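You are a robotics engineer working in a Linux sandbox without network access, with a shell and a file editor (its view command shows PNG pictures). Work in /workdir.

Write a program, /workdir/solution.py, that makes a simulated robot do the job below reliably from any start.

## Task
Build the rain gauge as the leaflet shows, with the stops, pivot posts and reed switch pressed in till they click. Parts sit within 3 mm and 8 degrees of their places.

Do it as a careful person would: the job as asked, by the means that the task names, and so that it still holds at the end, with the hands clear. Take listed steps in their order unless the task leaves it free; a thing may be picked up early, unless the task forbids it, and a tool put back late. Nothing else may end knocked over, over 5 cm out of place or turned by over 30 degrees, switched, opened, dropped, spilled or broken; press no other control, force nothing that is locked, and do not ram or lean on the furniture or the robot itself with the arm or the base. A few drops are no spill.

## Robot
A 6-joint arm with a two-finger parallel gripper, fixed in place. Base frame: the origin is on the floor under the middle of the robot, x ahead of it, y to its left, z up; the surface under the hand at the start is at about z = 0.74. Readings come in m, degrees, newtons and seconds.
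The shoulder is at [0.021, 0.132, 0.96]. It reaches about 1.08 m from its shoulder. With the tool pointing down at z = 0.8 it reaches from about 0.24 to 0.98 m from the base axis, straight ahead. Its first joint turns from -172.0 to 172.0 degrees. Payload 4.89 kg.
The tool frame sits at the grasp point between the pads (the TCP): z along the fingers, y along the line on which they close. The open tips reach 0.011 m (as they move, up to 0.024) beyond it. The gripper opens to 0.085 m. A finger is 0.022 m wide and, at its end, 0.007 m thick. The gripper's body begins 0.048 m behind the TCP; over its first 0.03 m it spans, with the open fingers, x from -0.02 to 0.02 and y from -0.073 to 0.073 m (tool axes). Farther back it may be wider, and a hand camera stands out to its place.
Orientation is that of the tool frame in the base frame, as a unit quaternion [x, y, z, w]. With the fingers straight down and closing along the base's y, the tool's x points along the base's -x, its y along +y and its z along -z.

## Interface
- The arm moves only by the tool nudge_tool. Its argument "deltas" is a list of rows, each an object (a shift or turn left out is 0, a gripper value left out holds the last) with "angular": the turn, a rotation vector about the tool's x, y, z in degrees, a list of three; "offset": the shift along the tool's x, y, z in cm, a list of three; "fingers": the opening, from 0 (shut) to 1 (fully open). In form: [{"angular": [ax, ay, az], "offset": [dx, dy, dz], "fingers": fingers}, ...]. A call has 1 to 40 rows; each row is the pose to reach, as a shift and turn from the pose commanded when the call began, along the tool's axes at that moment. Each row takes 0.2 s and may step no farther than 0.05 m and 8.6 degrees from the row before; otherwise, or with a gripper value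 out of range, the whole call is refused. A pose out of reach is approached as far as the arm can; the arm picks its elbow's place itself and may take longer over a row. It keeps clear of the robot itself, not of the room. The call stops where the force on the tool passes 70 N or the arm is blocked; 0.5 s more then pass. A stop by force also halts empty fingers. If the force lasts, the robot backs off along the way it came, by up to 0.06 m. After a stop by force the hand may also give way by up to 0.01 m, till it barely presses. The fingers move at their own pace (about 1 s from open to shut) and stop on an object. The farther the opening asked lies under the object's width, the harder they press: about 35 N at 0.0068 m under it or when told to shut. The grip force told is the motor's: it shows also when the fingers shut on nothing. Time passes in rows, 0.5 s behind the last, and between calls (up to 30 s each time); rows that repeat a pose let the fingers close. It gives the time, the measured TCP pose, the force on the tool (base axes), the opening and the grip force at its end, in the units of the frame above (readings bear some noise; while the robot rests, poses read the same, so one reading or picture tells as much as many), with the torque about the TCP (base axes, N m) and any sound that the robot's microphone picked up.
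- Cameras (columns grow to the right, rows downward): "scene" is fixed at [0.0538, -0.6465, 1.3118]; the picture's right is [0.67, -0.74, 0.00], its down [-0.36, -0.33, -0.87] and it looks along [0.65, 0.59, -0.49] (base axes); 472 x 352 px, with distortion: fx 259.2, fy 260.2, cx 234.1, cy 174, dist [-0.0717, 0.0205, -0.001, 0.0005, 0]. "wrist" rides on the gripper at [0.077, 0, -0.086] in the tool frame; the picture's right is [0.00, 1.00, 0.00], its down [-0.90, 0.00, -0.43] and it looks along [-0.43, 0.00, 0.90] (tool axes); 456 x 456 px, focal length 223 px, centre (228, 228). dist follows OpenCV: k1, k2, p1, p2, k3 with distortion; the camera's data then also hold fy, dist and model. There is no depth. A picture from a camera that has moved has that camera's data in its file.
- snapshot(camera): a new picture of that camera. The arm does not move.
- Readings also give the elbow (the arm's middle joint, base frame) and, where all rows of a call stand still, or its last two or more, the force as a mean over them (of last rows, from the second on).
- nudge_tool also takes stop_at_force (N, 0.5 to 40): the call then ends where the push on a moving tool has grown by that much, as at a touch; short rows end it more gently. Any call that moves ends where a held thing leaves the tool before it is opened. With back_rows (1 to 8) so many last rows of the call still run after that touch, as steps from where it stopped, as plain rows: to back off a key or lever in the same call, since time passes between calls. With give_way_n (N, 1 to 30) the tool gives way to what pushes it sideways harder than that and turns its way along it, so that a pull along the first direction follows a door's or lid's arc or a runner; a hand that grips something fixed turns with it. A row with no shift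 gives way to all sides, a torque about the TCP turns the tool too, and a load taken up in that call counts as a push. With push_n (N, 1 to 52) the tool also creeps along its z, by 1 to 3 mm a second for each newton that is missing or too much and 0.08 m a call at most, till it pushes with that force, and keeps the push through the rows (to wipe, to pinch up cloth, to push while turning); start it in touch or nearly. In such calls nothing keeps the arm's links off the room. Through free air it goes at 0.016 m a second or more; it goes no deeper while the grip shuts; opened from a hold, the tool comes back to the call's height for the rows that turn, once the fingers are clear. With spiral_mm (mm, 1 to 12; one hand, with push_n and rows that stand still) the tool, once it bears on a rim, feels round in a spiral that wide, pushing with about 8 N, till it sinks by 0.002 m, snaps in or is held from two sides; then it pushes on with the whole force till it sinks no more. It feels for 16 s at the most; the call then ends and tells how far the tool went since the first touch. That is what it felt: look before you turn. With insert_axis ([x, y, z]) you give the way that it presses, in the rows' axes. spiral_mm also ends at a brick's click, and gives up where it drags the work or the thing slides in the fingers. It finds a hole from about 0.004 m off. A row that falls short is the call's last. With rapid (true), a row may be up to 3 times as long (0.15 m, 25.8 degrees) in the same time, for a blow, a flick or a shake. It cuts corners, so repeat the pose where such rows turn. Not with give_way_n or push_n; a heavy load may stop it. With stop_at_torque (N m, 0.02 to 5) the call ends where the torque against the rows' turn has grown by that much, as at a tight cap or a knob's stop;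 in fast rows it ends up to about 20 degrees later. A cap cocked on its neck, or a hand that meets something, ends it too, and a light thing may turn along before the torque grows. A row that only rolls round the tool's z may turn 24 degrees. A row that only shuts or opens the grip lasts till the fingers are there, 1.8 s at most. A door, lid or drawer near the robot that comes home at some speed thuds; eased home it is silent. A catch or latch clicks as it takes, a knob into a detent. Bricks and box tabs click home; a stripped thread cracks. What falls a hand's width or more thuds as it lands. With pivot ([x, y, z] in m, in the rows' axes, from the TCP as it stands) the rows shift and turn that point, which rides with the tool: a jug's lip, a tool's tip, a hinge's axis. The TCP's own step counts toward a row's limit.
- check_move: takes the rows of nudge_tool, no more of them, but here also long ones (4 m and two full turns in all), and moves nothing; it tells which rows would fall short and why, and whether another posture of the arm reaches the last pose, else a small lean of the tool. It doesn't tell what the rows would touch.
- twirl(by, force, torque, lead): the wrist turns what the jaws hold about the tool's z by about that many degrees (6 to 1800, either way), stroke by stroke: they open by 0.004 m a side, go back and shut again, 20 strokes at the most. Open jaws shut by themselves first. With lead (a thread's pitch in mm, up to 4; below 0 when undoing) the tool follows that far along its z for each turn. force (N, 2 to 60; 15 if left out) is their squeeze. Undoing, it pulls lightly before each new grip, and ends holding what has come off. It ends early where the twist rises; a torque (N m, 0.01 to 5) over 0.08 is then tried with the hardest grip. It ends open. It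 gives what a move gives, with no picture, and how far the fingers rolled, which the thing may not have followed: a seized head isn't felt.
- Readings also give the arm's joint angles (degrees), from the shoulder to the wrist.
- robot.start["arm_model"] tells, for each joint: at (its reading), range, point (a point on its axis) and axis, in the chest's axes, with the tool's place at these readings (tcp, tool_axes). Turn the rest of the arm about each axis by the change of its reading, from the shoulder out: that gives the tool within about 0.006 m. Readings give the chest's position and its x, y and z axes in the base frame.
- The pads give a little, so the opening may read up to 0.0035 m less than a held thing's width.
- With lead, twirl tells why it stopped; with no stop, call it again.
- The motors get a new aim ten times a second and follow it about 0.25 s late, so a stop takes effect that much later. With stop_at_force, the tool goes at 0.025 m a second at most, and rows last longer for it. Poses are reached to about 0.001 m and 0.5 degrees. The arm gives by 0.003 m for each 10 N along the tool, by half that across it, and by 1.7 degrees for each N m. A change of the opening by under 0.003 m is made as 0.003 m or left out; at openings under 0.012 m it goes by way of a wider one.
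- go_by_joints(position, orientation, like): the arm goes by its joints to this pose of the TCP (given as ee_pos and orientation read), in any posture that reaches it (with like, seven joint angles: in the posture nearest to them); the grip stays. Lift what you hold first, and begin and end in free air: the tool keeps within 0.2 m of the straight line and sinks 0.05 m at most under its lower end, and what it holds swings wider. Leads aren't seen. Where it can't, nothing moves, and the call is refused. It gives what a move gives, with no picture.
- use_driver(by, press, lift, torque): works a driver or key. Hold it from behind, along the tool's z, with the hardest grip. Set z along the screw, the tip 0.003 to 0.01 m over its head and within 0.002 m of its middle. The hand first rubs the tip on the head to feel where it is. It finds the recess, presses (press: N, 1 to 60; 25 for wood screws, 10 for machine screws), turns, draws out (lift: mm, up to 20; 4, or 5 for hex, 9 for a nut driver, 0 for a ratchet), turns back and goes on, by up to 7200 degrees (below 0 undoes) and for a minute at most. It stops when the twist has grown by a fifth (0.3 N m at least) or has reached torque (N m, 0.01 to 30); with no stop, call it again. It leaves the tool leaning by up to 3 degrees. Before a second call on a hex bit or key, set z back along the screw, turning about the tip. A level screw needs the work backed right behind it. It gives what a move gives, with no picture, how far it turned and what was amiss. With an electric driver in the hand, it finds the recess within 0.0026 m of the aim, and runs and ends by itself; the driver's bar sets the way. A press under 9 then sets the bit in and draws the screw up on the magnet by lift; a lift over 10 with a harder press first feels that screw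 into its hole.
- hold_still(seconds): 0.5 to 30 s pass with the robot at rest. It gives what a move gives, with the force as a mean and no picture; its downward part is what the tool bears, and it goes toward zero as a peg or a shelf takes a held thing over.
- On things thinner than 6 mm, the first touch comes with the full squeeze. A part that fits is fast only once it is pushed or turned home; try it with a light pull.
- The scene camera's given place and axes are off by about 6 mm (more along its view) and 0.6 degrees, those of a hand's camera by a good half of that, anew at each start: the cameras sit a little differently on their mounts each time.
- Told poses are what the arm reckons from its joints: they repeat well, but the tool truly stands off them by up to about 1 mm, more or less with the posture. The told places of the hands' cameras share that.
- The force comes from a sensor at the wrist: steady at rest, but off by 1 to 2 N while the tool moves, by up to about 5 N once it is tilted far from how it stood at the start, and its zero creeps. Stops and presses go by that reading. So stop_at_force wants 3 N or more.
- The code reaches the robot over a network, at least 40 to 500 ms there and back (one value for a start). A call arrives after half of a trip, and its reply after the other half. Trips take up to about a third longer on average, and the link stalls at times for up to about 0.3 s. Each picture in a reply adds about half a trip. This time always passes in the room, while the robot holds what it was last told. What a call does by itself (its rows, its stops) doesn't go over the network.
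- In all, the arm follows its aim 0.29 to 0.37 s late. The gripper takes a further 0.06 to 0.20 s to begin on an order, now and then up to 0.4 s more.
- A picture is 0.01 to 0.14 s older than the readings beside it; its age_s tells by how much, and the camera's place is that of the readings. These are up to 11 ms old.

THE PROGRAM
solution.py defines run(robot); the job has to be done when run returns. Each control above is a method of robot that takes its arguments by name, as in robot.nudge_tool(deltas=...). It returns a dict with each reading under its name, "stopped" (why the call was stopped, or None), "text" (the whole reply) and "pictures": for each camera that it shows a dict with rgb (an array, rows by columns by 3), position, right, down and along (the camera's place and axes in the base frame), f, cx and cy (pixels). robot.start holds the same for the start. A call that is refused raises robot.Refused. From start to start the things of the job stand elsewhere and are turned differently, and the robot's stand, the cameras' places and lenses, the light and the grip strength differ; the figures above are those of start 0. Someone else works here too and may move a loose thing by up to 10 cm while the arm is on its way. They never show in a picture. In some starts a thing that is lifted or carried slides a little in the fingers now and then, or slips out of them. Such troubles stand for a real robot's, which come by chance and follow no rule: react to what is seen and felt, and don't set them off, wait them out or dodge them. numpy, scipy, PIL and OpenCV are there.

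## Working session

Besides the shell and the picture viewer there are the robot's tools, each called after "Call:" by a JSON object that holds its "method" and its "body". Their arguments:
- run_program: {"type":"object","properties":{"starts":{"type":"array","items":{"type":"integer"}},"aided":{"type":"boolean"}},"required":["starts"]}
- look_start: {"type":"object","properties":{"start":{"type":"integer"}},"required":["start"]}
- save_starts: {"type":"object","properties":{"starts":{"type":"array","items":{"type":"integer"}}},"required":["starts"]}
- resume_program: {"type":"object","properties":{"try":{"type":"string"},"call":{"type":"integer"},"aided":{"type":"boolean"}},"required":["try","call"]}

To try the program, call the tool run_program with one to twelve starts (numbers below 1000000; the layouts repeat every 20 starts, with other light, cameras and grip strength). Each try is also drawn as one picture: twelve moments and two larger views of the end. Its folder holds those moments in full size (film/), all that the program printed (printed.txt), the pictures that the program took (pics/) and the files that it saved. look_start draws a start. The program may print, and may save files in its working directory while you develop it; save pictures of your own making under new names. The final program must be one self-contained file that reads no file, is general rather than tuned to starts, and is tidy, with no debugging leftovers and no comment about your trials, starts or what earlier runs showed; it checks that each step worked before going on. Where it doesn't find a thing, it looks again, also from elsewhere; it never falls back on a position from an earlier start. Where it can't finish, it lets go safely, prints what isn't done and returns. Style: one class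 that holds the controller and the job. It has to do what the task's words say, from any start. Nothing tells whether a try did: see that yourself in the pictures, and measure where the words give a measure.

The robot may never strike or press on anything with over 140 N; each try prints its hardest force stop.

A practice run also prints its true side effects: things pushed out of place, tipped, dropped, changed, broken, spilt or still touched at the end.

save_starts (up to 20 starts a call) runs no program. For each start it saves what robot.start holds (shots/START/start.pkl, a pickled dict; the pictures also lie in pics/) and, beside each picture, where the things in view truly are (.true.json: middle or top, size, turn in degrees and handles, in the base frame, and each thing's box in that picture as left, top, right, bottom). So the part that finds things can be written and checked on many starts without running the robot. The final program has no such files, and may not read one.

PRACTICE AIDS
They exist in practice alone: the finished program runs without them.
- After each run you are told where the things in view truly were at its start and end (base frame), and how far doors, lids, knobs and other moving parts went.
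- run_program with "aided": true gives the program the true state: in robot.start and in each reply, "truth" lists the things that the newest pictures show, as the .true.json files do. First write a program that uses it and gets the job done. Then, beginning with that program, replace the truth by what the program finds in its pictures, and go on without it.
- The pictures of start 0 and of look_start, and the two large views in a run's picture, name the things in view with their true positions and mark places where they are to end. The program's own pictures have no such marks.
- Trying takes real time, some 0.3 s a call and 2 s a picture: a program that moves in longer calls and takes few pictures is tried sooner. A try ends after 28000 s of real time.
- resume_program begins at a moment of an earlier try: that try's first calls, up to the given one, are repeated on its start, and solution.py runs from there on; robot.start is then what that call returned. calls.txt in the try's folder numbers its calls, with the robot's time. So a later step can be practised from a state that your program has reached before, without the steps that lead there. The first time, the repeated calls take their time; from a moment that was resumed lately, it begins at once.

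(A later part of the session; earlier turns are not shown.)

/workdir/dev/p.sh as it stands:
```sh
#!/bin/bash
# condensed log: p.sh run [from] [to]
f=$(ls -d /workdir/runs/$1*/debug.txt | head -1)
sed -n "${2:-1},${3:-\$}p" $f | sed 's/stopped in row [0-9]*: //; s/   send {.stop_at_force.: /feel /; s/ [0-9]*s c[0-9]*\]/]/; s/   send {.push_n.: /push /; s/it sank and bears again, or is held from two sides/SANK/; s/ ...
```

Call:
{"method": "run_program", "body": {"starts": [28,29,30,31,32,33,34,35,36]}}

```text
start 28: the program ran to its end; ended at 1593 s after 1055 calls; force stops 0; side effects: none; picture: runs/026_start28/film.png
truly, at the start (base frame, m): drain screen middle [0.466, 0.199, 0.749], turned -93.0 degrees; drain screen middle [0.514, 0.121, 0.757], turned -4.0 degrees; tipping bucket middle [0.585, 0.065, 0.764], turned -90.0 degrees; bubble level middle [0.468, -0.236, 0.747], turned 122.0 degrees; gauge body middle [0.713, 0.145, 0.799], turned -90.0 degrees; collector funnel middle [0.72, -0.385, 0.779], turned -90.0 degrees; leaf filter middle [0.789, -0.265, 0.773], turned 177.0 degrees; bird spike middle [0.525, -0.325, 0.795], turned -90.0 degrees; bird spike middle [0.525, -0.377, 0.795], turned -90.0 degrees; bird spike middle [0.525, -0.429, 0.795], turned -90.0 degrees; bird spike middle [0.585, -0.325, 0.795], turned -90.0 degrees; bird spike middle [0.585, -0.377, 0.795], turned -90.0 degrees; bird spike middle [0.585, -0.429, 0.795], turned -90.0 degrees; pivot post middle [0.501, 0.068, 0.754], turned -122.0 degrees; pivot post middle [0.46, 0.038, 0.744], turned 53.0 degrees; reed switch middle [0.525, -0.26, 0.767], turned -90.0 degrees
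truly, at the end (base frame, m): gauge body middle [0.605, -0.11, 0.809], turned -90.0 degrees; collector funnel middle [0.606, -0.11, 0.85], turned -94.0 degrees; leaf filter middle [0.606, -0.11, 0.851], turned -167.0 degrees; bird spike middle [0.642, -0.173, 0.887], turned -94.0 degrees; bird spike middle [0.533, -0.11, 0.887], turned -21.0 degrees; bird spike middle [0.641, -0.047, 0.887], turned 6.0 degrees; bird spike middle [0.678, -0.11, 0.887], turned -59.0 degrees; bird spike middle [0.568, -0.173, 0.887], turned 171.0 degrees; bird spike middle [0.569, -0.046, 0.887], turned -98.0 degrees; gauge base middle [0.605, -0.11, 0.762], turned -90.0 degrees; rain gauge kit board middle [0.645, -0.11, 0.757], turned -90.0 degrees
Mishap: the bucket slipped.
Mishap: the level slipped.
Mishap: the spike slipped.
Mishap: the spike slipped.

start 29: the program ran to its end; ended at 1060 s after 586 calls; force stops 0; side effects: none; picture: runs/026_start29/film.png
truly, at the start (base frame, m): drain screen middle [0.575, 0.2, 0.751], turned 159.0 degrees; drain screen middle [0.655, 0.094, 0.757], turned -45.0 degrees; tipping bucket middle [0.685, 0.015, 0.764], turned -90.0 degrees; bubble level middle [0.552, -0.088, 0.747], turned -51.0 degrees; gauge body middle [0.869, 0.161, 0.798], turned 87.0 degrees; collector funnel middle [0.82, -0.435, 0.779], turned -90.0 degrees; leaf filter middle [0.79, -0.309, 0.773], turned 26.0 degrees; bird spike middle [0.625, -0.375, 0.795], turned -90.0 degrees; bird spike middle [0.625, -0.427, 0.795], turned -90.0 degrees; bird spike middle [0.625, -0.479, 0.795], turned -90.0 degrees; bird spike middle [0.685, -0.375, 0.795], turned -90.0 degrees; bird spike middle [0.685, -0.427, 0.795], turned -90.0 degrees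; bird spike middle [0.685, -0.479, 0.795], turned -90.0 degrees; bucket stop middle [0.624, 0.195, 0.756], turned 36.0 degrees; bucket stop middle [0.693, 0.081, 0.756], turned -15.0 degrees; pivot post middle [0.596, -0.003, 0.754], turned -142.0 degrees
truly, at the end (base frame, m): drain screen middle [0.575, 0.2, 0.751], turned 159.0 degrees; drain screen middle [0.655, 0.094, 0.757], turned -45.0 degrees; tipping bucket middle [0.685, 0.015, 0.764], turned -90.0 degrees; bubble level middle [0.552, -0.088, 0.747], turned -51.0 degrees; gauge body middle [0.869, 0.161, 0.798], turned 87.0 degrees; collector funnel middle [0.82, -0.435, 0.779], turned -90.0 degrees; leaf filter middle [0.79, -0.309, 0.773], turned 26.0 degrees; bird spike middle [0.625, -0.375, 0.795], turned -90.0 degrees; bird spike middle [0.625, -0.427, 0.795], turned -90.0 degrees; bird spike middle [0.625, -0.479, 0.795], turned -90.0 degrees; bird spike middle [0.685, -0.375, 0.795], turned -90.0 degrees; bird spike middle [0.685, -0.427, 0.795], turned -90.0 degrees; bird spike middle [0.685, -0.479, 0.795], turned -90.0 degrees; bucket stop middle [0.705, -0.137, 0.77], turned -133.0 degrees; bucket stop middle [0.526, -0.2, 0.746], turned 149.0 degrees; pivot post middle [0.596, -0.003, 0.754], turned -142.0 degrees
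Not fitted: stop, screen, screen, post, post, bucket, level, switch, body, funnel, filter, spike, spike, spike, spike, spike, spike

start 30: the program ran to its end; ended at 1859 s after 1069 calls; force stops 0; side effects: none; picture: runs/026_start30/film.png
truly, at the start (base frame, m): drain screen middle [0.509, 0.123, 0.757], turned -72.0 degrees; drain screen middle [0.555, 0.05, 0.757], turned 101.0 degrees; tipping bucket middle [0.585, -0.035, 0.764], turned -90.0 degrees; bubble level middle [0.503, -0.292, 0.757], turned -154.0 degrees; gauge body middle [0.713, 0.045, 0.799], turned -90.0 degrees; collector funnel middle [0.72, -0.485, 0.779], turned -90.0 degrees; leaf filter middle [0.73, -0.123, 0.773], turned 137.0 degrees; bird spike middle [0.525, -0.425, 0.795], turned -90.0 degrees; bird spike middle [0.525, -0.477, 0.795], turned -90.0 degrees; bird spike middle [0.525, -0.529, 0.795], turned -90.0 degrees; bird spike middle [0.585, -0.425, 0.795], turned -90.0 degrees; bird spike middle [0.585, -0.477, 0.795], turned -90.0 degrees; bird spike middle [0.585, -0.529, 0.795], turned -90.0 degrees; bucket stop middle [0.47, 0.037, 0.746], turned -89.0 degrees; bucket stop middle [0.489, 0.08, 0.756], turned 115.0 degrees; pivot post middle [0.601, 0.051, 0.754], turned 121.0 degrees
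truly, at the end (base frame, m): gauge body middle [0.605, -0.21, 0.809], turned -90.0 degrees; collector funnel middle [0.605, -0.211, 0.85], turned -102.0 degrees; leaf filter middle [0.605, -0.211, 0.851], turned 117.0 degrees; bird spike middle [0.641, -0.274, 0.887], turned -106.0 degrees; bird spike middle [0.642, -0.146, 0.887], turned 78.0 degrees; bird spike middle [0.568, -0.273, 0.887], turned 171.0 degrees; bird spike middle [0.678, -0.21, 0.887], turned -54.0 degrees; bird spike middle [0.569, -0.147, 0.887], turned -84.0 degrees; bird spike middle [0.532, -0.21, 0.887], turned -85.0 degrees; gauge base middle [0.605, -0.211, 0.762], turned -90.0 degrees; rain gauge kit board middle [0.645, -0.21, 0.757], turned -90.0 degrees
Mishap: the level slipped.
Mishap: a level was not where it was expected.
Mishap: the switch is stuck.
Mishap: the spike slipped.
Mishap: the spike slipped.

start 31: the program ran to its end; ended at 2602 s after 1465 calls; force stops 0; side effects: none; picture: runs/026_start31/film.png
truly, at the start (base frame, m): drain screen middle [0.593, 0.23, 0.747], turned 47.0 degrees; drain screen middle [0.75, 0.14, 0.757], turned -46.0 degrees; tipping bucket middle [0.735, 0.065, 0.764], turned -90.0 degrees; bubble level middle [0.59, -0.246, 0.747], turned 67.0 degrees; gauge body middle [0.863, 0.145, 0.799], turned -90.0 degrees; collector funnel middle [0.87, -0.385, 0.779], turned -90.0 degrees; leaf filter middle [0.915, -0.088, 0.773], turned 136.0 degrees; bird spike middle [0.675, -0.325, 0.795], turned -90.0 degrees; bird spike middle [0.675, -0.377, 0.795], turned -90.0 degrees; bird spike middle [0.675, -0.429, 0.795], turned -90.0 degrees; bird spike middle [0.735, -0.325, 0.795], turned -90.0 degrees; bird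 spike middle [0.735, -0.377, 0.795], turned -90.0 degrees; bird spike middle [0.735, -0.429, 0.795], turned -90.0 degrees; bucket stop middle [0.673, 0.346, 0.746], turned 134.0 degrees; bucket stop middle [0.754, 0.19, 0.756], turned 20.0 degrees; pivot post middle [0.655, 0.053, 0.754], turned -81.0 degrees
truly, at the end (base frame, m): gauge body middle [0.756, -0.11, 0.809], turned -30.0 degrees; collector funnel middle [0.756, -0.111, 0.85], turned -93.0 degrees; leaf filter middle [0.756, -0.111, 0.851], turned -161.0 degrees; bird spike middle [0.792, -0.046, 0.887], turned 78.0 degrees; bird spike middle [0.719, -0.047, 0.887], turned -117.0 degrees; bird spike middle [0.587, -0.165, 0.746], turned -178.0 degrees; bird spike middle [0.793, -0.174, 0.887], turned -107.0 degrees; bird spike middle [0.682, -0.11, 0.887], turned -82.0 degrees; gauge base middle [0.755, -0.11, 0.762], turned -90.0 degrees; rain gauge kit board middle [0.795, -0.11, 0.757], turned -90.0 degrees
Mishap: the body slipped.
Mishap: the filter slipped.
Mishap: the fingers did not close on the filter as planned.
Mishap: the fingers did not close on the filter as planned.
Mishap: a filter was not where it was expected.
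Mishap: the spike slipped.
Mishap: the spike slipped.
Mishap: the spike slipped.
Mishap: the fingers met something on their way to the spike.
Mishap: the fingers met something on their way to the spike.
Mishap: the fingers met something on their way to the spike.
Mishap: the fingers met something on their way to the spike.
Mishap: the fingers met something on their way to the spike.
Mishap: the fingers met something on their way to the spike.
Mishap: the fingers met something on their way to the spike.
Mishap: the fingers met something on their way to the spike.
Mishap: the fingers met something on their way to the spike.
Mishap: the fingers met something on their way to the spike.
Mishap: a spike was not where it was expected.
Mishap: the spike slipped.
Not fitted: spike

start 32: the program ran to its end; ended at 1679 s after 1071 calls; force stops 0; side effects: none; picture: runs/026_start32/film.png
truly, at the start (base frame, m): drain screen middle [0.551, 0.135, 0.747], turned 27.0 degrees; drain screen middle [0.644, 0.168, 0.757], turned -114.0 degrees; tipping bucket middle [0.685, 0.065, 0.764], turned -90.0 degrees; bubble level middle [0.57, -0.049, 0.747], turned 11.0 degrees; gauge body middle [0.813, 0.145, 0.799], turned -90.0 degrees; collector funnel middle [0.82, -0.385, 0.779], turned -90.0 degrees; leaf filter middle [0.872, -0.111, 0.773], turned -108.0 degrees; bucket stop middle [0.648, 0.284, 0.746], turned -54.0 degrees; bucket stop middle [0.709, 0.17, 0.756], turned 156.0 degrees; pivot post middle [0.599, 0.136, 0.754], turned -146.0 degrees; pivot post middle [0.606, -0.078, 0.754], turned 81.0 degrees; reed switch middle [0.559, -0.296, 0.745], turned 130.0 degrees; gauge base middle [0.705, -0.11, 0.762], turned -90.0 degrees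; rain gauge kit board middle [0.745, -0.11, 0.757], turned -90.0 degrees; orange t-shirt middle [0.732, 0.414, 0.784], its own corners (two of the hem, then the upper outer ends) [[0.724, 0.508, 0.744], [0.752, 0.403, 0.742], [0.604, 0.494, 0.752], [0.792, 0.483, 0.741]], the middle of its top edge [0.7, 0.303, 0.744], 12% lying open
truly, at the end (base frame, m): gauge body middle [0.705, -0.11, 0.809], turned -90.0 degrees; collector funnel middle [0.705, -0.109, 0.85], turned -76.0 degrees; leaf filter middle [0.705, -0.109, 0.851], turned -102.0 degrees; bird spike middle [0.669, -0.173, 0.887], turned 47.0 degrees; bird spike middle [0.632, -0.11, 0.887], turned 164.0 degrees; bird spike middle [0.669, -0.046, 0.887], turned -107.0 degrees; bird spike middle [0.741, -0.174, 0.887], turned -101.0 degrees; bird spike middle [0.742, -0.046, 0.887], turned 14.0 degrees; gauge base middle [0.705, -0.11, 0.762], turned -90.0 degrees; rain gauge kit board middle [0.745, -0.11, 0.757], turned -90.0 degrees
A bucket is no longer where it was.
Mishap: the body slipped.
Mishap: the spike slipped.
Mishap: the spike slipped.
A spike is no longer where it was.

start 33: the program ran to its end; ended at 1790 s after 1106 calls; force stops 0; side effects: none; picture: runs/026_start33/film.png
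truly, at the start (base frame, m): drain screen middle [0.475, 0.08, 0.751], turned 101.0 degrees; drain screen middle [0.518, -0.013, 0.757], turned -45.0 degrees; tipping bucket middle [0.585, -0.085, 0.764], turned -90.0 degrees; bubble level middle [0.471, -0.386, 0.747], turned 114.0 degrees; gauge body middle [0.713, -0.005, 0.799], turned -90.0 degrees; collector funnel middle [0.72, -0.535, 0.779], turned -90.0 degrees; leaf filter middle [0.774, -0.159, 0.773], turned 138.0 degrees; bird spike middle [0.525, -0.475, 0.795], turned -90.0 degrees; bird spike middle [0.525, -0.527, 0.795], turned -90.0 degrees; bird spike middle [0.525, -0.579, 0.795], turned -90.0 degrees; bird spike middle [0.585, -0.475, 0.795], turned -90.0 degrees; bird spike middle [0.585, -0.527, 0.795], turned -90.0 degrees; bird spike middle [0.585, -0.579, 0.795], turned -90.0 degrees; bucket stop middle [0.57, 0.094, 0.756], turned 36.0 degrees; bucket stop middle [0.493, -0.099, 0.756], turned 173.0 degrees; pivot post middle [0.491, -0.067, 0.754], turned 25.0 degrees
truly, at the end (base frame, m): gauge body middle [0.605, -0.26, 0.809], turned -90.0 degrees; collector funnel middle [0.604, -0.26, 0.85], turned 2.0 degrees; leaf filter middle [0.605, -0.261, 0.851], turned 115.0 degrees; bird spike middle [0.642, -0.323, 0.887], turned -68.0 degrees; bird spike middle [0.531, -0.26, 0.887], turned 15.0 degrees; bird spike middle [0.569, -0.324, 0.887], turned -126.0 degrees; bird spike middle [0.677, -0.26, 0.887], turned -43.0 degrees; bird spike middle [0.569, -0.197, 0.887], turned -91.0 degrees; bird spike middle [0.642, -0.196, 0.887], turned -169.0 degrees; gauge base middle [0.605, -0.26, 0.762], turned -90.0 degrees; rain gauge kit board middle [0.645, -0.26, 0.757], turned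 -90.0 degrees
Mishap: the funnel slipped.
Mishap: the spike slipped.
Mishap: the spike slipped.
Mishap: the spike slipped.

start 34: the program ran to its end; ended at 1773 s after 1001 calls; force stops 0; side effects: none; picture: runs/026_start34/film.png
truly, at the start (base frame, m): drain screen middle [0.644, 0.139, 0.757], turned -95.0 degrees; drain screen middle [0.64, -0.014, 0.757], turned -139.0 degrees; tipping bucket middle [0.735, -0.035, 0.764], turned -90.0 degrees; bubble level middle [0.699, -0.358, 0.757], turned -168.0 degrees; gauge body middle [0.86, 0.102, 0.799], turned 92.0 degrees; collector funnel middle [0.85, -0.589, 0.767], turned -112.0 degrees; leaf filter middle [0.908, -0.081, 0.773], turned 144.0 degrees; bird spike middle [0.675, -0.425, 0.795], turned -90.0 degrees; bird spike middle [0.675, -0.477, 0.795], turned -90.0 degrees; bird spike middle [0.675, -0.529, 0.795], turned -90.0 degrees; bird spike middle [0.735, -0.425, 0.795], turned -90.0 degrees; bird spike middle [0.735, -0.477, 0.795], turned -90.0 degrees; bird spike middle [0.735, -0.529, 0.795], turned -90.0 degrees; bucket stop middle [0.701, 0.142, 0.756], turned 132.0 degrees; pivot post middle [0.635, 0.054, 0.754], turned 158.0 degrees; pivot post middle [0.606, -0.133, 0.744], turned -20.0 degrees
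truly, at the end (base frame, m): gauge body middle [0.755, -0.21, 0.809], turned 90.0 degrees; collector funnel middle [0.754, -0.21, 0.85], turned -79.0 degrees; leaf filter middle [0.755, -0.211, 0.851], turned 121.0 degrees; bird spike middle [0.792, -0.274, 0.887], turned -100.0 degrees; bird spike middle [0.792, -0.146, 0.887], turned 37.0 degrees; bird spike middle [0.718, -0.273, 0.887], turned -3.0 degrees; bird spike middle [0.828, -0.21, 0.887], turned -52.0 degrees; bird spike middle [0.718, -0.147, 0.887], turned -107.0 degrees; bird spike middle [0.682, -0.21, 0.887], turned -132.0 degrees; gauge base middle [0.755, -0.21, 0.762], turned -90.0 degrees; rain gauge kit board middle [0.795, -0.21, 0.757], turned -90.0 degrees
Mishap: the body slipped.
Mishap: the filter slipped.
Mishap: the spike slipped.

start 35: the program ran to its end; ended at 1863 s after 1073 calls; force stops 0; side effects: none; picture: runs/026_start35/film.png
truly, at the start (base frame, m): drain screen middle [0.59, 0.123, 0.747], turned 113.0 degrees; drain screen middle [0.637, 0.024, 0.757], turned 148.0 degrees; tipping bucket middle [0.735, -0.035, 0.764], turned -90.0 degrees; bubble level middle [0.735, -0.36, 0.757], turned -90.0 degrees; gauge body middle [0.863, 0.045, 0.799], turned -90.0 degrees; collector funnel middle [0.87, -0.485, 0.779], turned -90.0 degrees; leaf filter middle [0.858, -0.108, 0.773], turned 40.0 degrees; bird spike middle [0.675, -0.425, 0.795], turned -90.0 degrees; bird spike middle [0.675, -0.477, 0.795], turned -90.0 degrees; bird spike middle [0.675, -0.529, 0.795], turned -90.0 degrees; bird spike middle [0.735, -0.425, 0.795], turned -90.0 degrees; bird spike middle [0.735, -0.477, 0.795], turned -90.0 degrees; bird spike middle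 [0.735, -0.529, 0.795], turned -90.0 degrees; bucket stop middle [0.733, 0.142, 0.756], turned -40.0 degrees; bucket stop middle [0.744, 0.074, 0.756], turned 53.0 degrees; pivot post middle [0.687, 0.09, 0.754], turned -150.0 degrees
truly, at the end (base frame, m): gauge body middle [0.756, -0.209, 0.809], turned -90.0 degrees; collector funnel middle [0.755, -0.209, 0.85], turned -25.0 degrees; leaf filter middle [0.755, -0.209, 0.851], turned 19.0 degrees; bird spike middle [0.792, -0.272, 0.887], turned -79.0 degrees; bird spike middle [0.682, -0.209, 0.887], turned 72.0 degrees; bird spike middle [0.792, -0.146, 0.887], turned -34.0 degrees; bird spike middle [0.829, -0.21, 0.887], turned -48.0 degrees; bird spike middle [0.72, -0.146, 0.887], turned -104.0 degrees; bird spike middle [0.719, -0.272, 0.887], turned -154.0 degrees; gauge base middle [0.755, -0.21, 0.762], turned -90.0 degrees; rain gauge kit board middle [0.795, -0.21, 0.757], turned -90.0 degrees
Mishap: the stop slipped.
Mishap: the spike slipped.
Mishap: the spike slipped.
Mishap: the spike slipped.
Mishap: the spike slipped.

start 36: the program ran to its end; ended at 1994 s after 1173 calls; force stops 0; side effects: none; picture: runs/026_start36/film.png
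truly, at the start (base frame, m): drain screen middle [0.46, 0.072, 0.747], turned -43.0 degrees; drain screen middle [0.532, -0.025, 0.757], turned -87.0 degrees; tipping bucket middle [0.585, -0.035, 0.764], turned -90.0 degrees; bubble level middle [0.499, -0.277, 0.757], turned 94.0 degrees; gauge body middle [0.713, 0.045, 0.799], turned -90.0 degrees; collector funnel middle [0.72, -0.485, 0.779], turned -90.0 degrees; leaf filter middle [0.75, -0.274, 0.773], turned 124.0 degrees; bird spike middle [0.525, -0.425, 0.795], turned -90.0 degrees; bird spike middle [0.525, -0.477, 0.795], turned -90.0 degrees; bird spike middle [0.525, -0.529, 0.795], turned -90.0 degrees; bird spike middle [0.585, -0.425, 0.795], turned -90.0 degrees; bird spike middle [0.585, -0.477, 0.795], turned -90.0 degrees; bird spike middle [0.585, -0.529, 0.795], turned -90.0 degrees; bucket stop middle [0.598, 0.131, 0.756], turned 148.0 degrees; bucket stop middle [0.58, 0.055, 0.76], turned -90.0 degrees; pivot post middle [0.489, 0.009, 0.754], turned -30.0 degrees
truly, at the end (base frame, m): gauge body middle [0.605, -0.21, 0.809], turned -90.0 degrees; collector funnel middle [0.606, -0.21, 0.85], turned -89.0 degrees; leaf filter middle [0.606, -0.211, 0.851], turned 137.0 degrees; bird spike middle [0.641, -0.273, 0.887], turned -108.0 degrees; bird spike middle [0.569, -0.147, 0.887], turned -79.0 degrees; bird spike middle [0.642, -0.147, 0.887], turned -148.0 degrees; bird spike middle [0.678, -0.21, 0.887], turned -37.0 degrees; bird spike middle [0.569, -0.273, 0.887], turned -129.0 degrees; bird spike middle [0.532, -0.21, 0.887], turned -33.0 degrees; gauge base middle [0.605, -0.21, 0.762], turned -90.0 degrees; rain gauge kit board middle [0.645, -0.21, 0.757], turned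 -90.0 degrees
Mishap: a stop was not where it was expected.
Mishap: the post slipped.
Mishap: the bucket slipped.
Mishap: the switch slipped.
Mishap: the spike slipped.
Mishap: the spike slipped.
Mishap: the spike slipped.
```

```bash
cd /workdir; ls; ls runs | tail -20; wc -l src/*; W=170 dev/p.sh 026_start29 | head -150
```

```text
dev
pics
runs
shots
solution.py
src
start0
024_start18
024_start19
025_start20
025_start21
025_start22
025_start23
025_start24
025_start25
025_start26
025_start27
025_start28
026_start28
026_start29
026_start30
026_start31
026_start32
026_start33
026_start34
026_start35
026_start36
  152 src/a_geometry.py
  229 src/b_kit.py
  277 src/c_vision.py
  281 src/d_find.py
  274 src/e_plan.py
  580 src/f_job.py
 1793 total
[99] base (704.7,-160.2,759.9) corr (0.6,1.0,-7.3)
[99] body (164.1,320.5,37.9) t8 1.29 | funnel (115.2,-275.1,18.0) t0 1.50 | bucket (-19.7,174.6,3.0) t0 1.09 | filter (85.0,-149.2,12.9) t0 1.37 | post (-148.2,40.5,-17.1
[107] inspect stop (-12.1,240.7,-4.0) t90 1.35 moved (-0.1,-0.2,-0.1) views [32, 33]
[107] pick stop lean 0 roll -80 cost 0.5 open 21 depth 9.8
[115] feel 6} left (-0.0,-0.1,-0.5) F [ 0.2 -0.7  0. ] w21.3  
[119]    send shut w11.5 g35 at (-12.4,238.1,16.6) t180 
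[120]   held w11.5 view 34
[125] feel 4} left (-0.1,-0.2,-3.6) F [-0.8 -0.5  0.6] w11.5 TOUCH 
[125]   let go at (-179.7,-39.7,-14.4) t90
[134] inspect stop (-179.9,-40.0,-14.7) t90 1.35 moved (0.1,-0.0,-0.7) views [35, 36]
[134] pick stop lean 0 roll 81 cost 0.6 open 21 depth 9.8
[142] feel 6} left (0.8,0.1,-0.2) F [-0.3 -0.8 -0.1] w21.3  
[146]    send shut w11.5 g35 at (-179.3,-37.0,5.9) t180 
[147]   held w11.5 view 37
[149] feel 4} left (0.2,0.1,-3.3) F [ 0.4 -0.6  0.5] w11.5 TOUCH 
[149]   let go at (-180.2,-40.1,-14.7) t90
[158] inspect stop (-179.9,-40.2,-14.9) t90 1.32 moved (0.1,-0.2,-0.9) views [38, 39]
[158] pick stop lean 0 roll 81 cost 0.6 open 21 depth 9.8
[166] feel 6} left (0.5,-0.2,0.3) F [ 0.4  0.1 -0.8] w20.8  
[170]    send shut w11.5 g35 at (-178.3,-38.0,5.8) t180 
[171]   held w11.5 view 40
[173] feel 4} left (-0.7,0.4,-3.0) F [ 0.4 -0.1  0.8] w11.5 TOUCH 
[173]   let go at (-179.2,-40.4,-15.0) t90
[182] inspect stop (-179.1,-40.2,-14.6) t90 1.36 moved (0.9,-0.2,-0.6) views [41, 42]
[182] pick stop lean 0 roll 81 cost 0.6 open 21 depth 9.8
[190] feel 6} left (-0.3,-0.3,-0.7) F [ 0.5 -0.6 -0.1] w21.3  
[194]    send shut w11.5 g35 at (-178.0,-37.2,6.3) t180 
[195]   held w11.5 view 43
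[197] feel 4} left (-0.2,-0.6,-3.4) F [ 0.7 -0.7  0.4] w11.5 TOUCH 
[197]   let go at (-179.7,-39.5,-14.6) t90
[208] inspect stop (-81.3,354.9,-5.2) t90 1.36 moved (-0.2,-0.2,-0.7) views [44, 45]
[208] pick stop lean 60 roll 25 cost 2.2 open 21 depth 8.8
[216] feel 6} left (0.5,0.6,-0.0) F [-1.1 -2.4  0.3] w20.8  
[220]    send shut w11.5 g35 at (-69.7,340.8,13.5) t120 
[221]   held w11.5 view 46
[226]   hold change (tool) (0.0,0.0,0.0) 0.1deg like 0.71 view 47
[226]   host off (0.2,0.1,0.1)
[230] feel 6} left (0.1,-0.5,-3.6) F [-0.3 -1.6  0.4] w11.5 TOUCH 
[230]   let go at (0.2,23.6,10.7) t0
[239] inspect stop (-0.4,22.4,10.4) t0 1.35 moved (-0.6,-1.2,-0.4) views [48, 49]
[241]    send shut w0.0 g26 at (0.3,22.5,56.1) t180 
[245] feel 6} left (-0.0,-0.1,-5.5) F [ 0.2 -0.4  0.3] w0.0 TOUCH 
[246] push 20} left (-0.5,0.1,0.5) F [-1.1  0.3 19.2] w0.0  
[247] push 32} left (0.2,0.0,1.3) F [-6.2  5.  32.4] w0.0  {'heard': 'snap'}
[257] inspect stop (-179.8,-39.7,-14.5) t90 1.35 moved (0.2,0.3,-0.5) views [50, 51]
[257] pick stop lean 0 roll -98 cost 0.6 open 21 depth 9.8
[265] feel 6} left (-0.2,0.3,-0.5) F [ 0.4 -0.4  0.2] w21.5  
[269]    send shut w11.5 g35 at (-179.0,-37.1,5.7) t180 
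[270]   held w11.5 view 52
[272] feel 4} left (-0.0,-0.2,-3.5) F [ 0.5 -0.7  0.1] w11.5 TOUCH 
[272]   let go at (-179.9,-39.8,-14.5) t90
[281] inspect stop (-180.1,-39.9,-14.8) t90 1.34 moved (-0.1,0.1,-0.8) views [53, 54]
[281] pick stop lean 0 roll 84 cost 0.6 open 21 depth 9.8
[289] feel 6} left (0.4,0.0,0.2) F [ 0.9 -0.9 -0.3] w21.5  
[293]    send shut w11.5 g35 at (-178.8,-36.6,5.3) t180 
[294]   held w11.5 view 55
[296] feel 4} left (-0.4,0.2,-3.3) F [-0.1 -0.6  0.4] w11.5 TOUCH 
[296]   let go at (-179.6,-40.2,-14.7) t90
[305] inspect stop (-179.9,-40.3,-14.4) t90 1.36 moved (0.1,-0.3,-0.4) views [56, 57]
[305] pick stop lean 0 roll 83 cost 0.5 open 21 depth 9.8
[313] feel 6} left (0.3,0.0,-0.4) F [ 0.3 -0.6 -0.5] w21.5  
[317]    send shut w11.5 g34 at (-178.9,-38.1,6.4) t180 
[318]   held w11.5 view 58
[320] feel 4} left (-0.0,0.3,-3.3) F [ 0.3 -0.5  0.4] w11.5 TOUCH 
[320]   let go at (-179.9,-40.4,-14.7) t90
[329] inspect stop (-180.0,-40.3,-15.0) t90 1.35 moved (-0.0,-0.3,-1.0) views [59, 60]
[329] pick stop lean 0 roll 81 cost 0.6 open 21 depth 9.8
[337] feel 6} left (0.2,0.0,0.1) F [ 0.5 -0.4 -0.2] w20.8  
[339]    send shut w11.5 g35 at (-179.0,-38.2,5.7) t180 
[340]   held w11.5 view 61
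[342] feel 4} left (-0.8,0.1,-3.4) F [ 0.4 -0.7  0.2] w11.5 TOUCH 
[342]   let go at (-179.2,-40.2,-14.6) t90
[351] inspect stop (-179.1,-40.0,-14.8) t90 1.35 moved (0.9,-0.0,-0.8) views [62, 63]
[351] pick stop lean 0 roll 80 cost 0.6 open 21 depth 9.8
[359] feel 6} left (-0.5,-0.6,-0.1) F [ 0.9 -1.   0.4] w21.3  
[363]    send shut w11.5 g35 at (-177.8,-37.1,5.8) t180 
[364]   held w11.5 view 64
[366] feel 4} left (-0.1,0.6,-3.6) F [ 0.8 -0.4  1.9] w11.5 TOUCH 
[366]   let go at (-179.9,-40.6,-14.4) t90
[375] inspect stop (-179.7,-40.5,-14.4) t90 1.34 moved (0.3,-0.5,-0.4) views [65, 66]
[375] pick stop lean 0 roll 82 cost 0.5 open 21 depth 9.8
[383] feel 6} left (-0.5,0.4,-0.1) F [ 0.5 -0.7  0. ] w20.8  
[387]    send shut w11.5 g35 at (-178.9,-37.5,5.5) t180 
[388]   held w11.5 view 67
[390] feel 4} left (-0.2,0.8,-2.7) F [ 0.8 -1.   0.8] w11.5 TOUCH 
[390]   let go at (-179.6,-41.0,-15.3) t90
[399] inspect stop (-179.7,-40.8,-15.2) t90 1.35 moved (0.3,-0.8,-1.2) views [68, 69]
[399] pick stop lean 0 roll 81 cost 0.7 open 21 depth 8.8
[407] feel 6} left (-0.6,0.5,-0.9) F [ 1.1 -0.4  0.1] w20.8  
[411]    send shut w11.5 g35 at (-177.8,-39.0,6.1) t180 
[412]   held w11.5 view 70
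[414] feel 4} left (-0.2,0.4,-2.7) F [ 0.6 -0.7  0.3] w11.5 TOUCH 
[414]   let go at (-179.7,-40.5,-15.3) t90
[423] inspect stop (-179.6,-40.1,-14.8) t90 1.35 moved (0.4,-0.1,-0.8) views [71, 72]
[423] pick stop lean 0 roll 82 cost 0.6 open 21 depth 9.8
[431] feel 6} left (-0.7,-0.0,-0.5) F [ 0.5 -0.9  0.2] w21.3  
[435]    send shut w11.5 g34 at (-178.9,-37.3,6.4) t180 
[436]   held w11.5 view 73
[438] feel 4} left (-0.0,0.5,-3.2) F [ 1.  -0.8  0.4] w11.5 TOUCH 
[438]   let go at (-180.0,-40.5,-14.8) t90
[447] inspect stop (-179.7,-40.0,-14.9) t90 1.34 moved (0.3,-0.0,-0.9) views [74, 75]
[447] pick stop lean 0 roll 81 cost 0.6 open 21 depth 9.8
[455] feel 6} left (0.0,-0.3,0.3) F [ 0.6 -0.8  0. ] w20.8  
[459]    send shut w11.5 g35 at (-177.8,-37.5,5.8) t180 
[460]   held w11.5 view 76
[462] feel 4} left (-0.6,0.2,-3.1) F [ 0.2 -0.2  0.4] w11.5 TOUCH 
[462]   let go at (-179.3,-40.2,-14.9) t90
[471] inspect stop (-179.2,-39.8,-14.9) t90 1.35 moved (0.8,0.2,-0.9) views [77, 78]
[471] pick stop lean 0 roll 81 cost 0.6 open 21 depth 9.8
[479] feel 6} left (-0.0,0.4,-0.9) F [ 1.2 -1.  -0.1] w20.8  
[483]    send shut w11.5 g35 at (-177.8,-37.8,5.7) t180 
[484]   held w11.5 view 79
[486] feel 4} left (0.1,0.4,-2.9) F [ 0.9 -0.7  0. ] w11.5 TOUCH 
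[486]   let go at (-180.1,-40.5,-15.1) t90
[495] inspect stop (-180.3,-40.0,-14.8) t90 1.36 moved (-0.3,-0.0,-0.8) views [80, 81]
[495] pick stop lean 0 roll 81 cost 0.6 open 21 depth 9.8
[503] feel 6} left (-0.1,-0.2,-0.2) F [ 1.3 -0.8  0.2] w21.3  
[507]    send shut w11.5 g34 at (-178.6,-37.7,5.9) t180 
[508]   held w11.5 view 82
[510] feel 4} left (-0.2,0.4,-3.3) F [ 0.8 -0.4  0.8] w11.5 TOUCH 
[510]   let go at (-179.8,-40.4,-14.7) t90
[519] inspect stop (-179.7,-40.5,-14.9) t90 1.36 moved (0.3,-0.5,-0.9) views [83, 84]
[519] pick stop lean 0 roll 82 cost 0.6 open 21 depth 9.8
[527] feel 6} left (-0.3,0.2,0.2) F [ 0.4 -0.9 -0.5] w21.5  
[531]    send shut w11.5 g35 at (-178.1,-38.7,4.9) t180 
[532]   held w11.5 view 85
[534] feel 4} left (0.3,0.1,-3.2) F [ 0.7 -1.4  0.1] w11.5 TOUCH 
[534]   let go at (-180.3,-40.1,-14.8) t90
[543] inspect stop (-180.1,-39.6,-14.5) t90 1.34 moved (-0.1,0.4,-0.5) views [86, 87]
[543] pick stop lean 0 roll 82 cost 0.5 open 21 depth 9.8
[551] feel 6} left (0.7,0.2,-0.6) F [ 0.9 -1.   0.1] w20.8  
[555]    send shut w11.5 g35 at (-179.9,-37.3,6.1) t180 
[556]   held w11.5 view 88
[558] feel 4} left (0.3,-0.8,-3.3) F [ 0.8 -1.4  0.1] w11.5 TOUCH 
[558]   let go at (-180.2,-39.2,-14.8) t90
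[567] inspect stop (-180.1,-39.6,-14.6) t90 1.36 moved (-0.1,0.4,-0.6) views [89, 90]
[567] pick stop lean 0 roll 82 cost 0.6 open 21 depth 9.8
[575] feel 6} left (-0.1,0.5,-0.7) F [ 0.3 -0.7  0.1] w21.3  
[579]    send shut w11.5 g35 at (-178.9,-36.8,5.6) t180 
[580]   held w11.5 view 91
[582] feel 4} left (-0.8,0.5,-3.6) F [ 1.  -0.5  0.6] w11.5 TOUCH 
[582]   let go at (-179.2,-40.5,-14.4) t90
>>> Not fitted: stop, screen, screen, post, post, bucket, level, switch, body, funnel, filter, spike, spike, spike, spike, spike, spike
[586] end 284 MB
```

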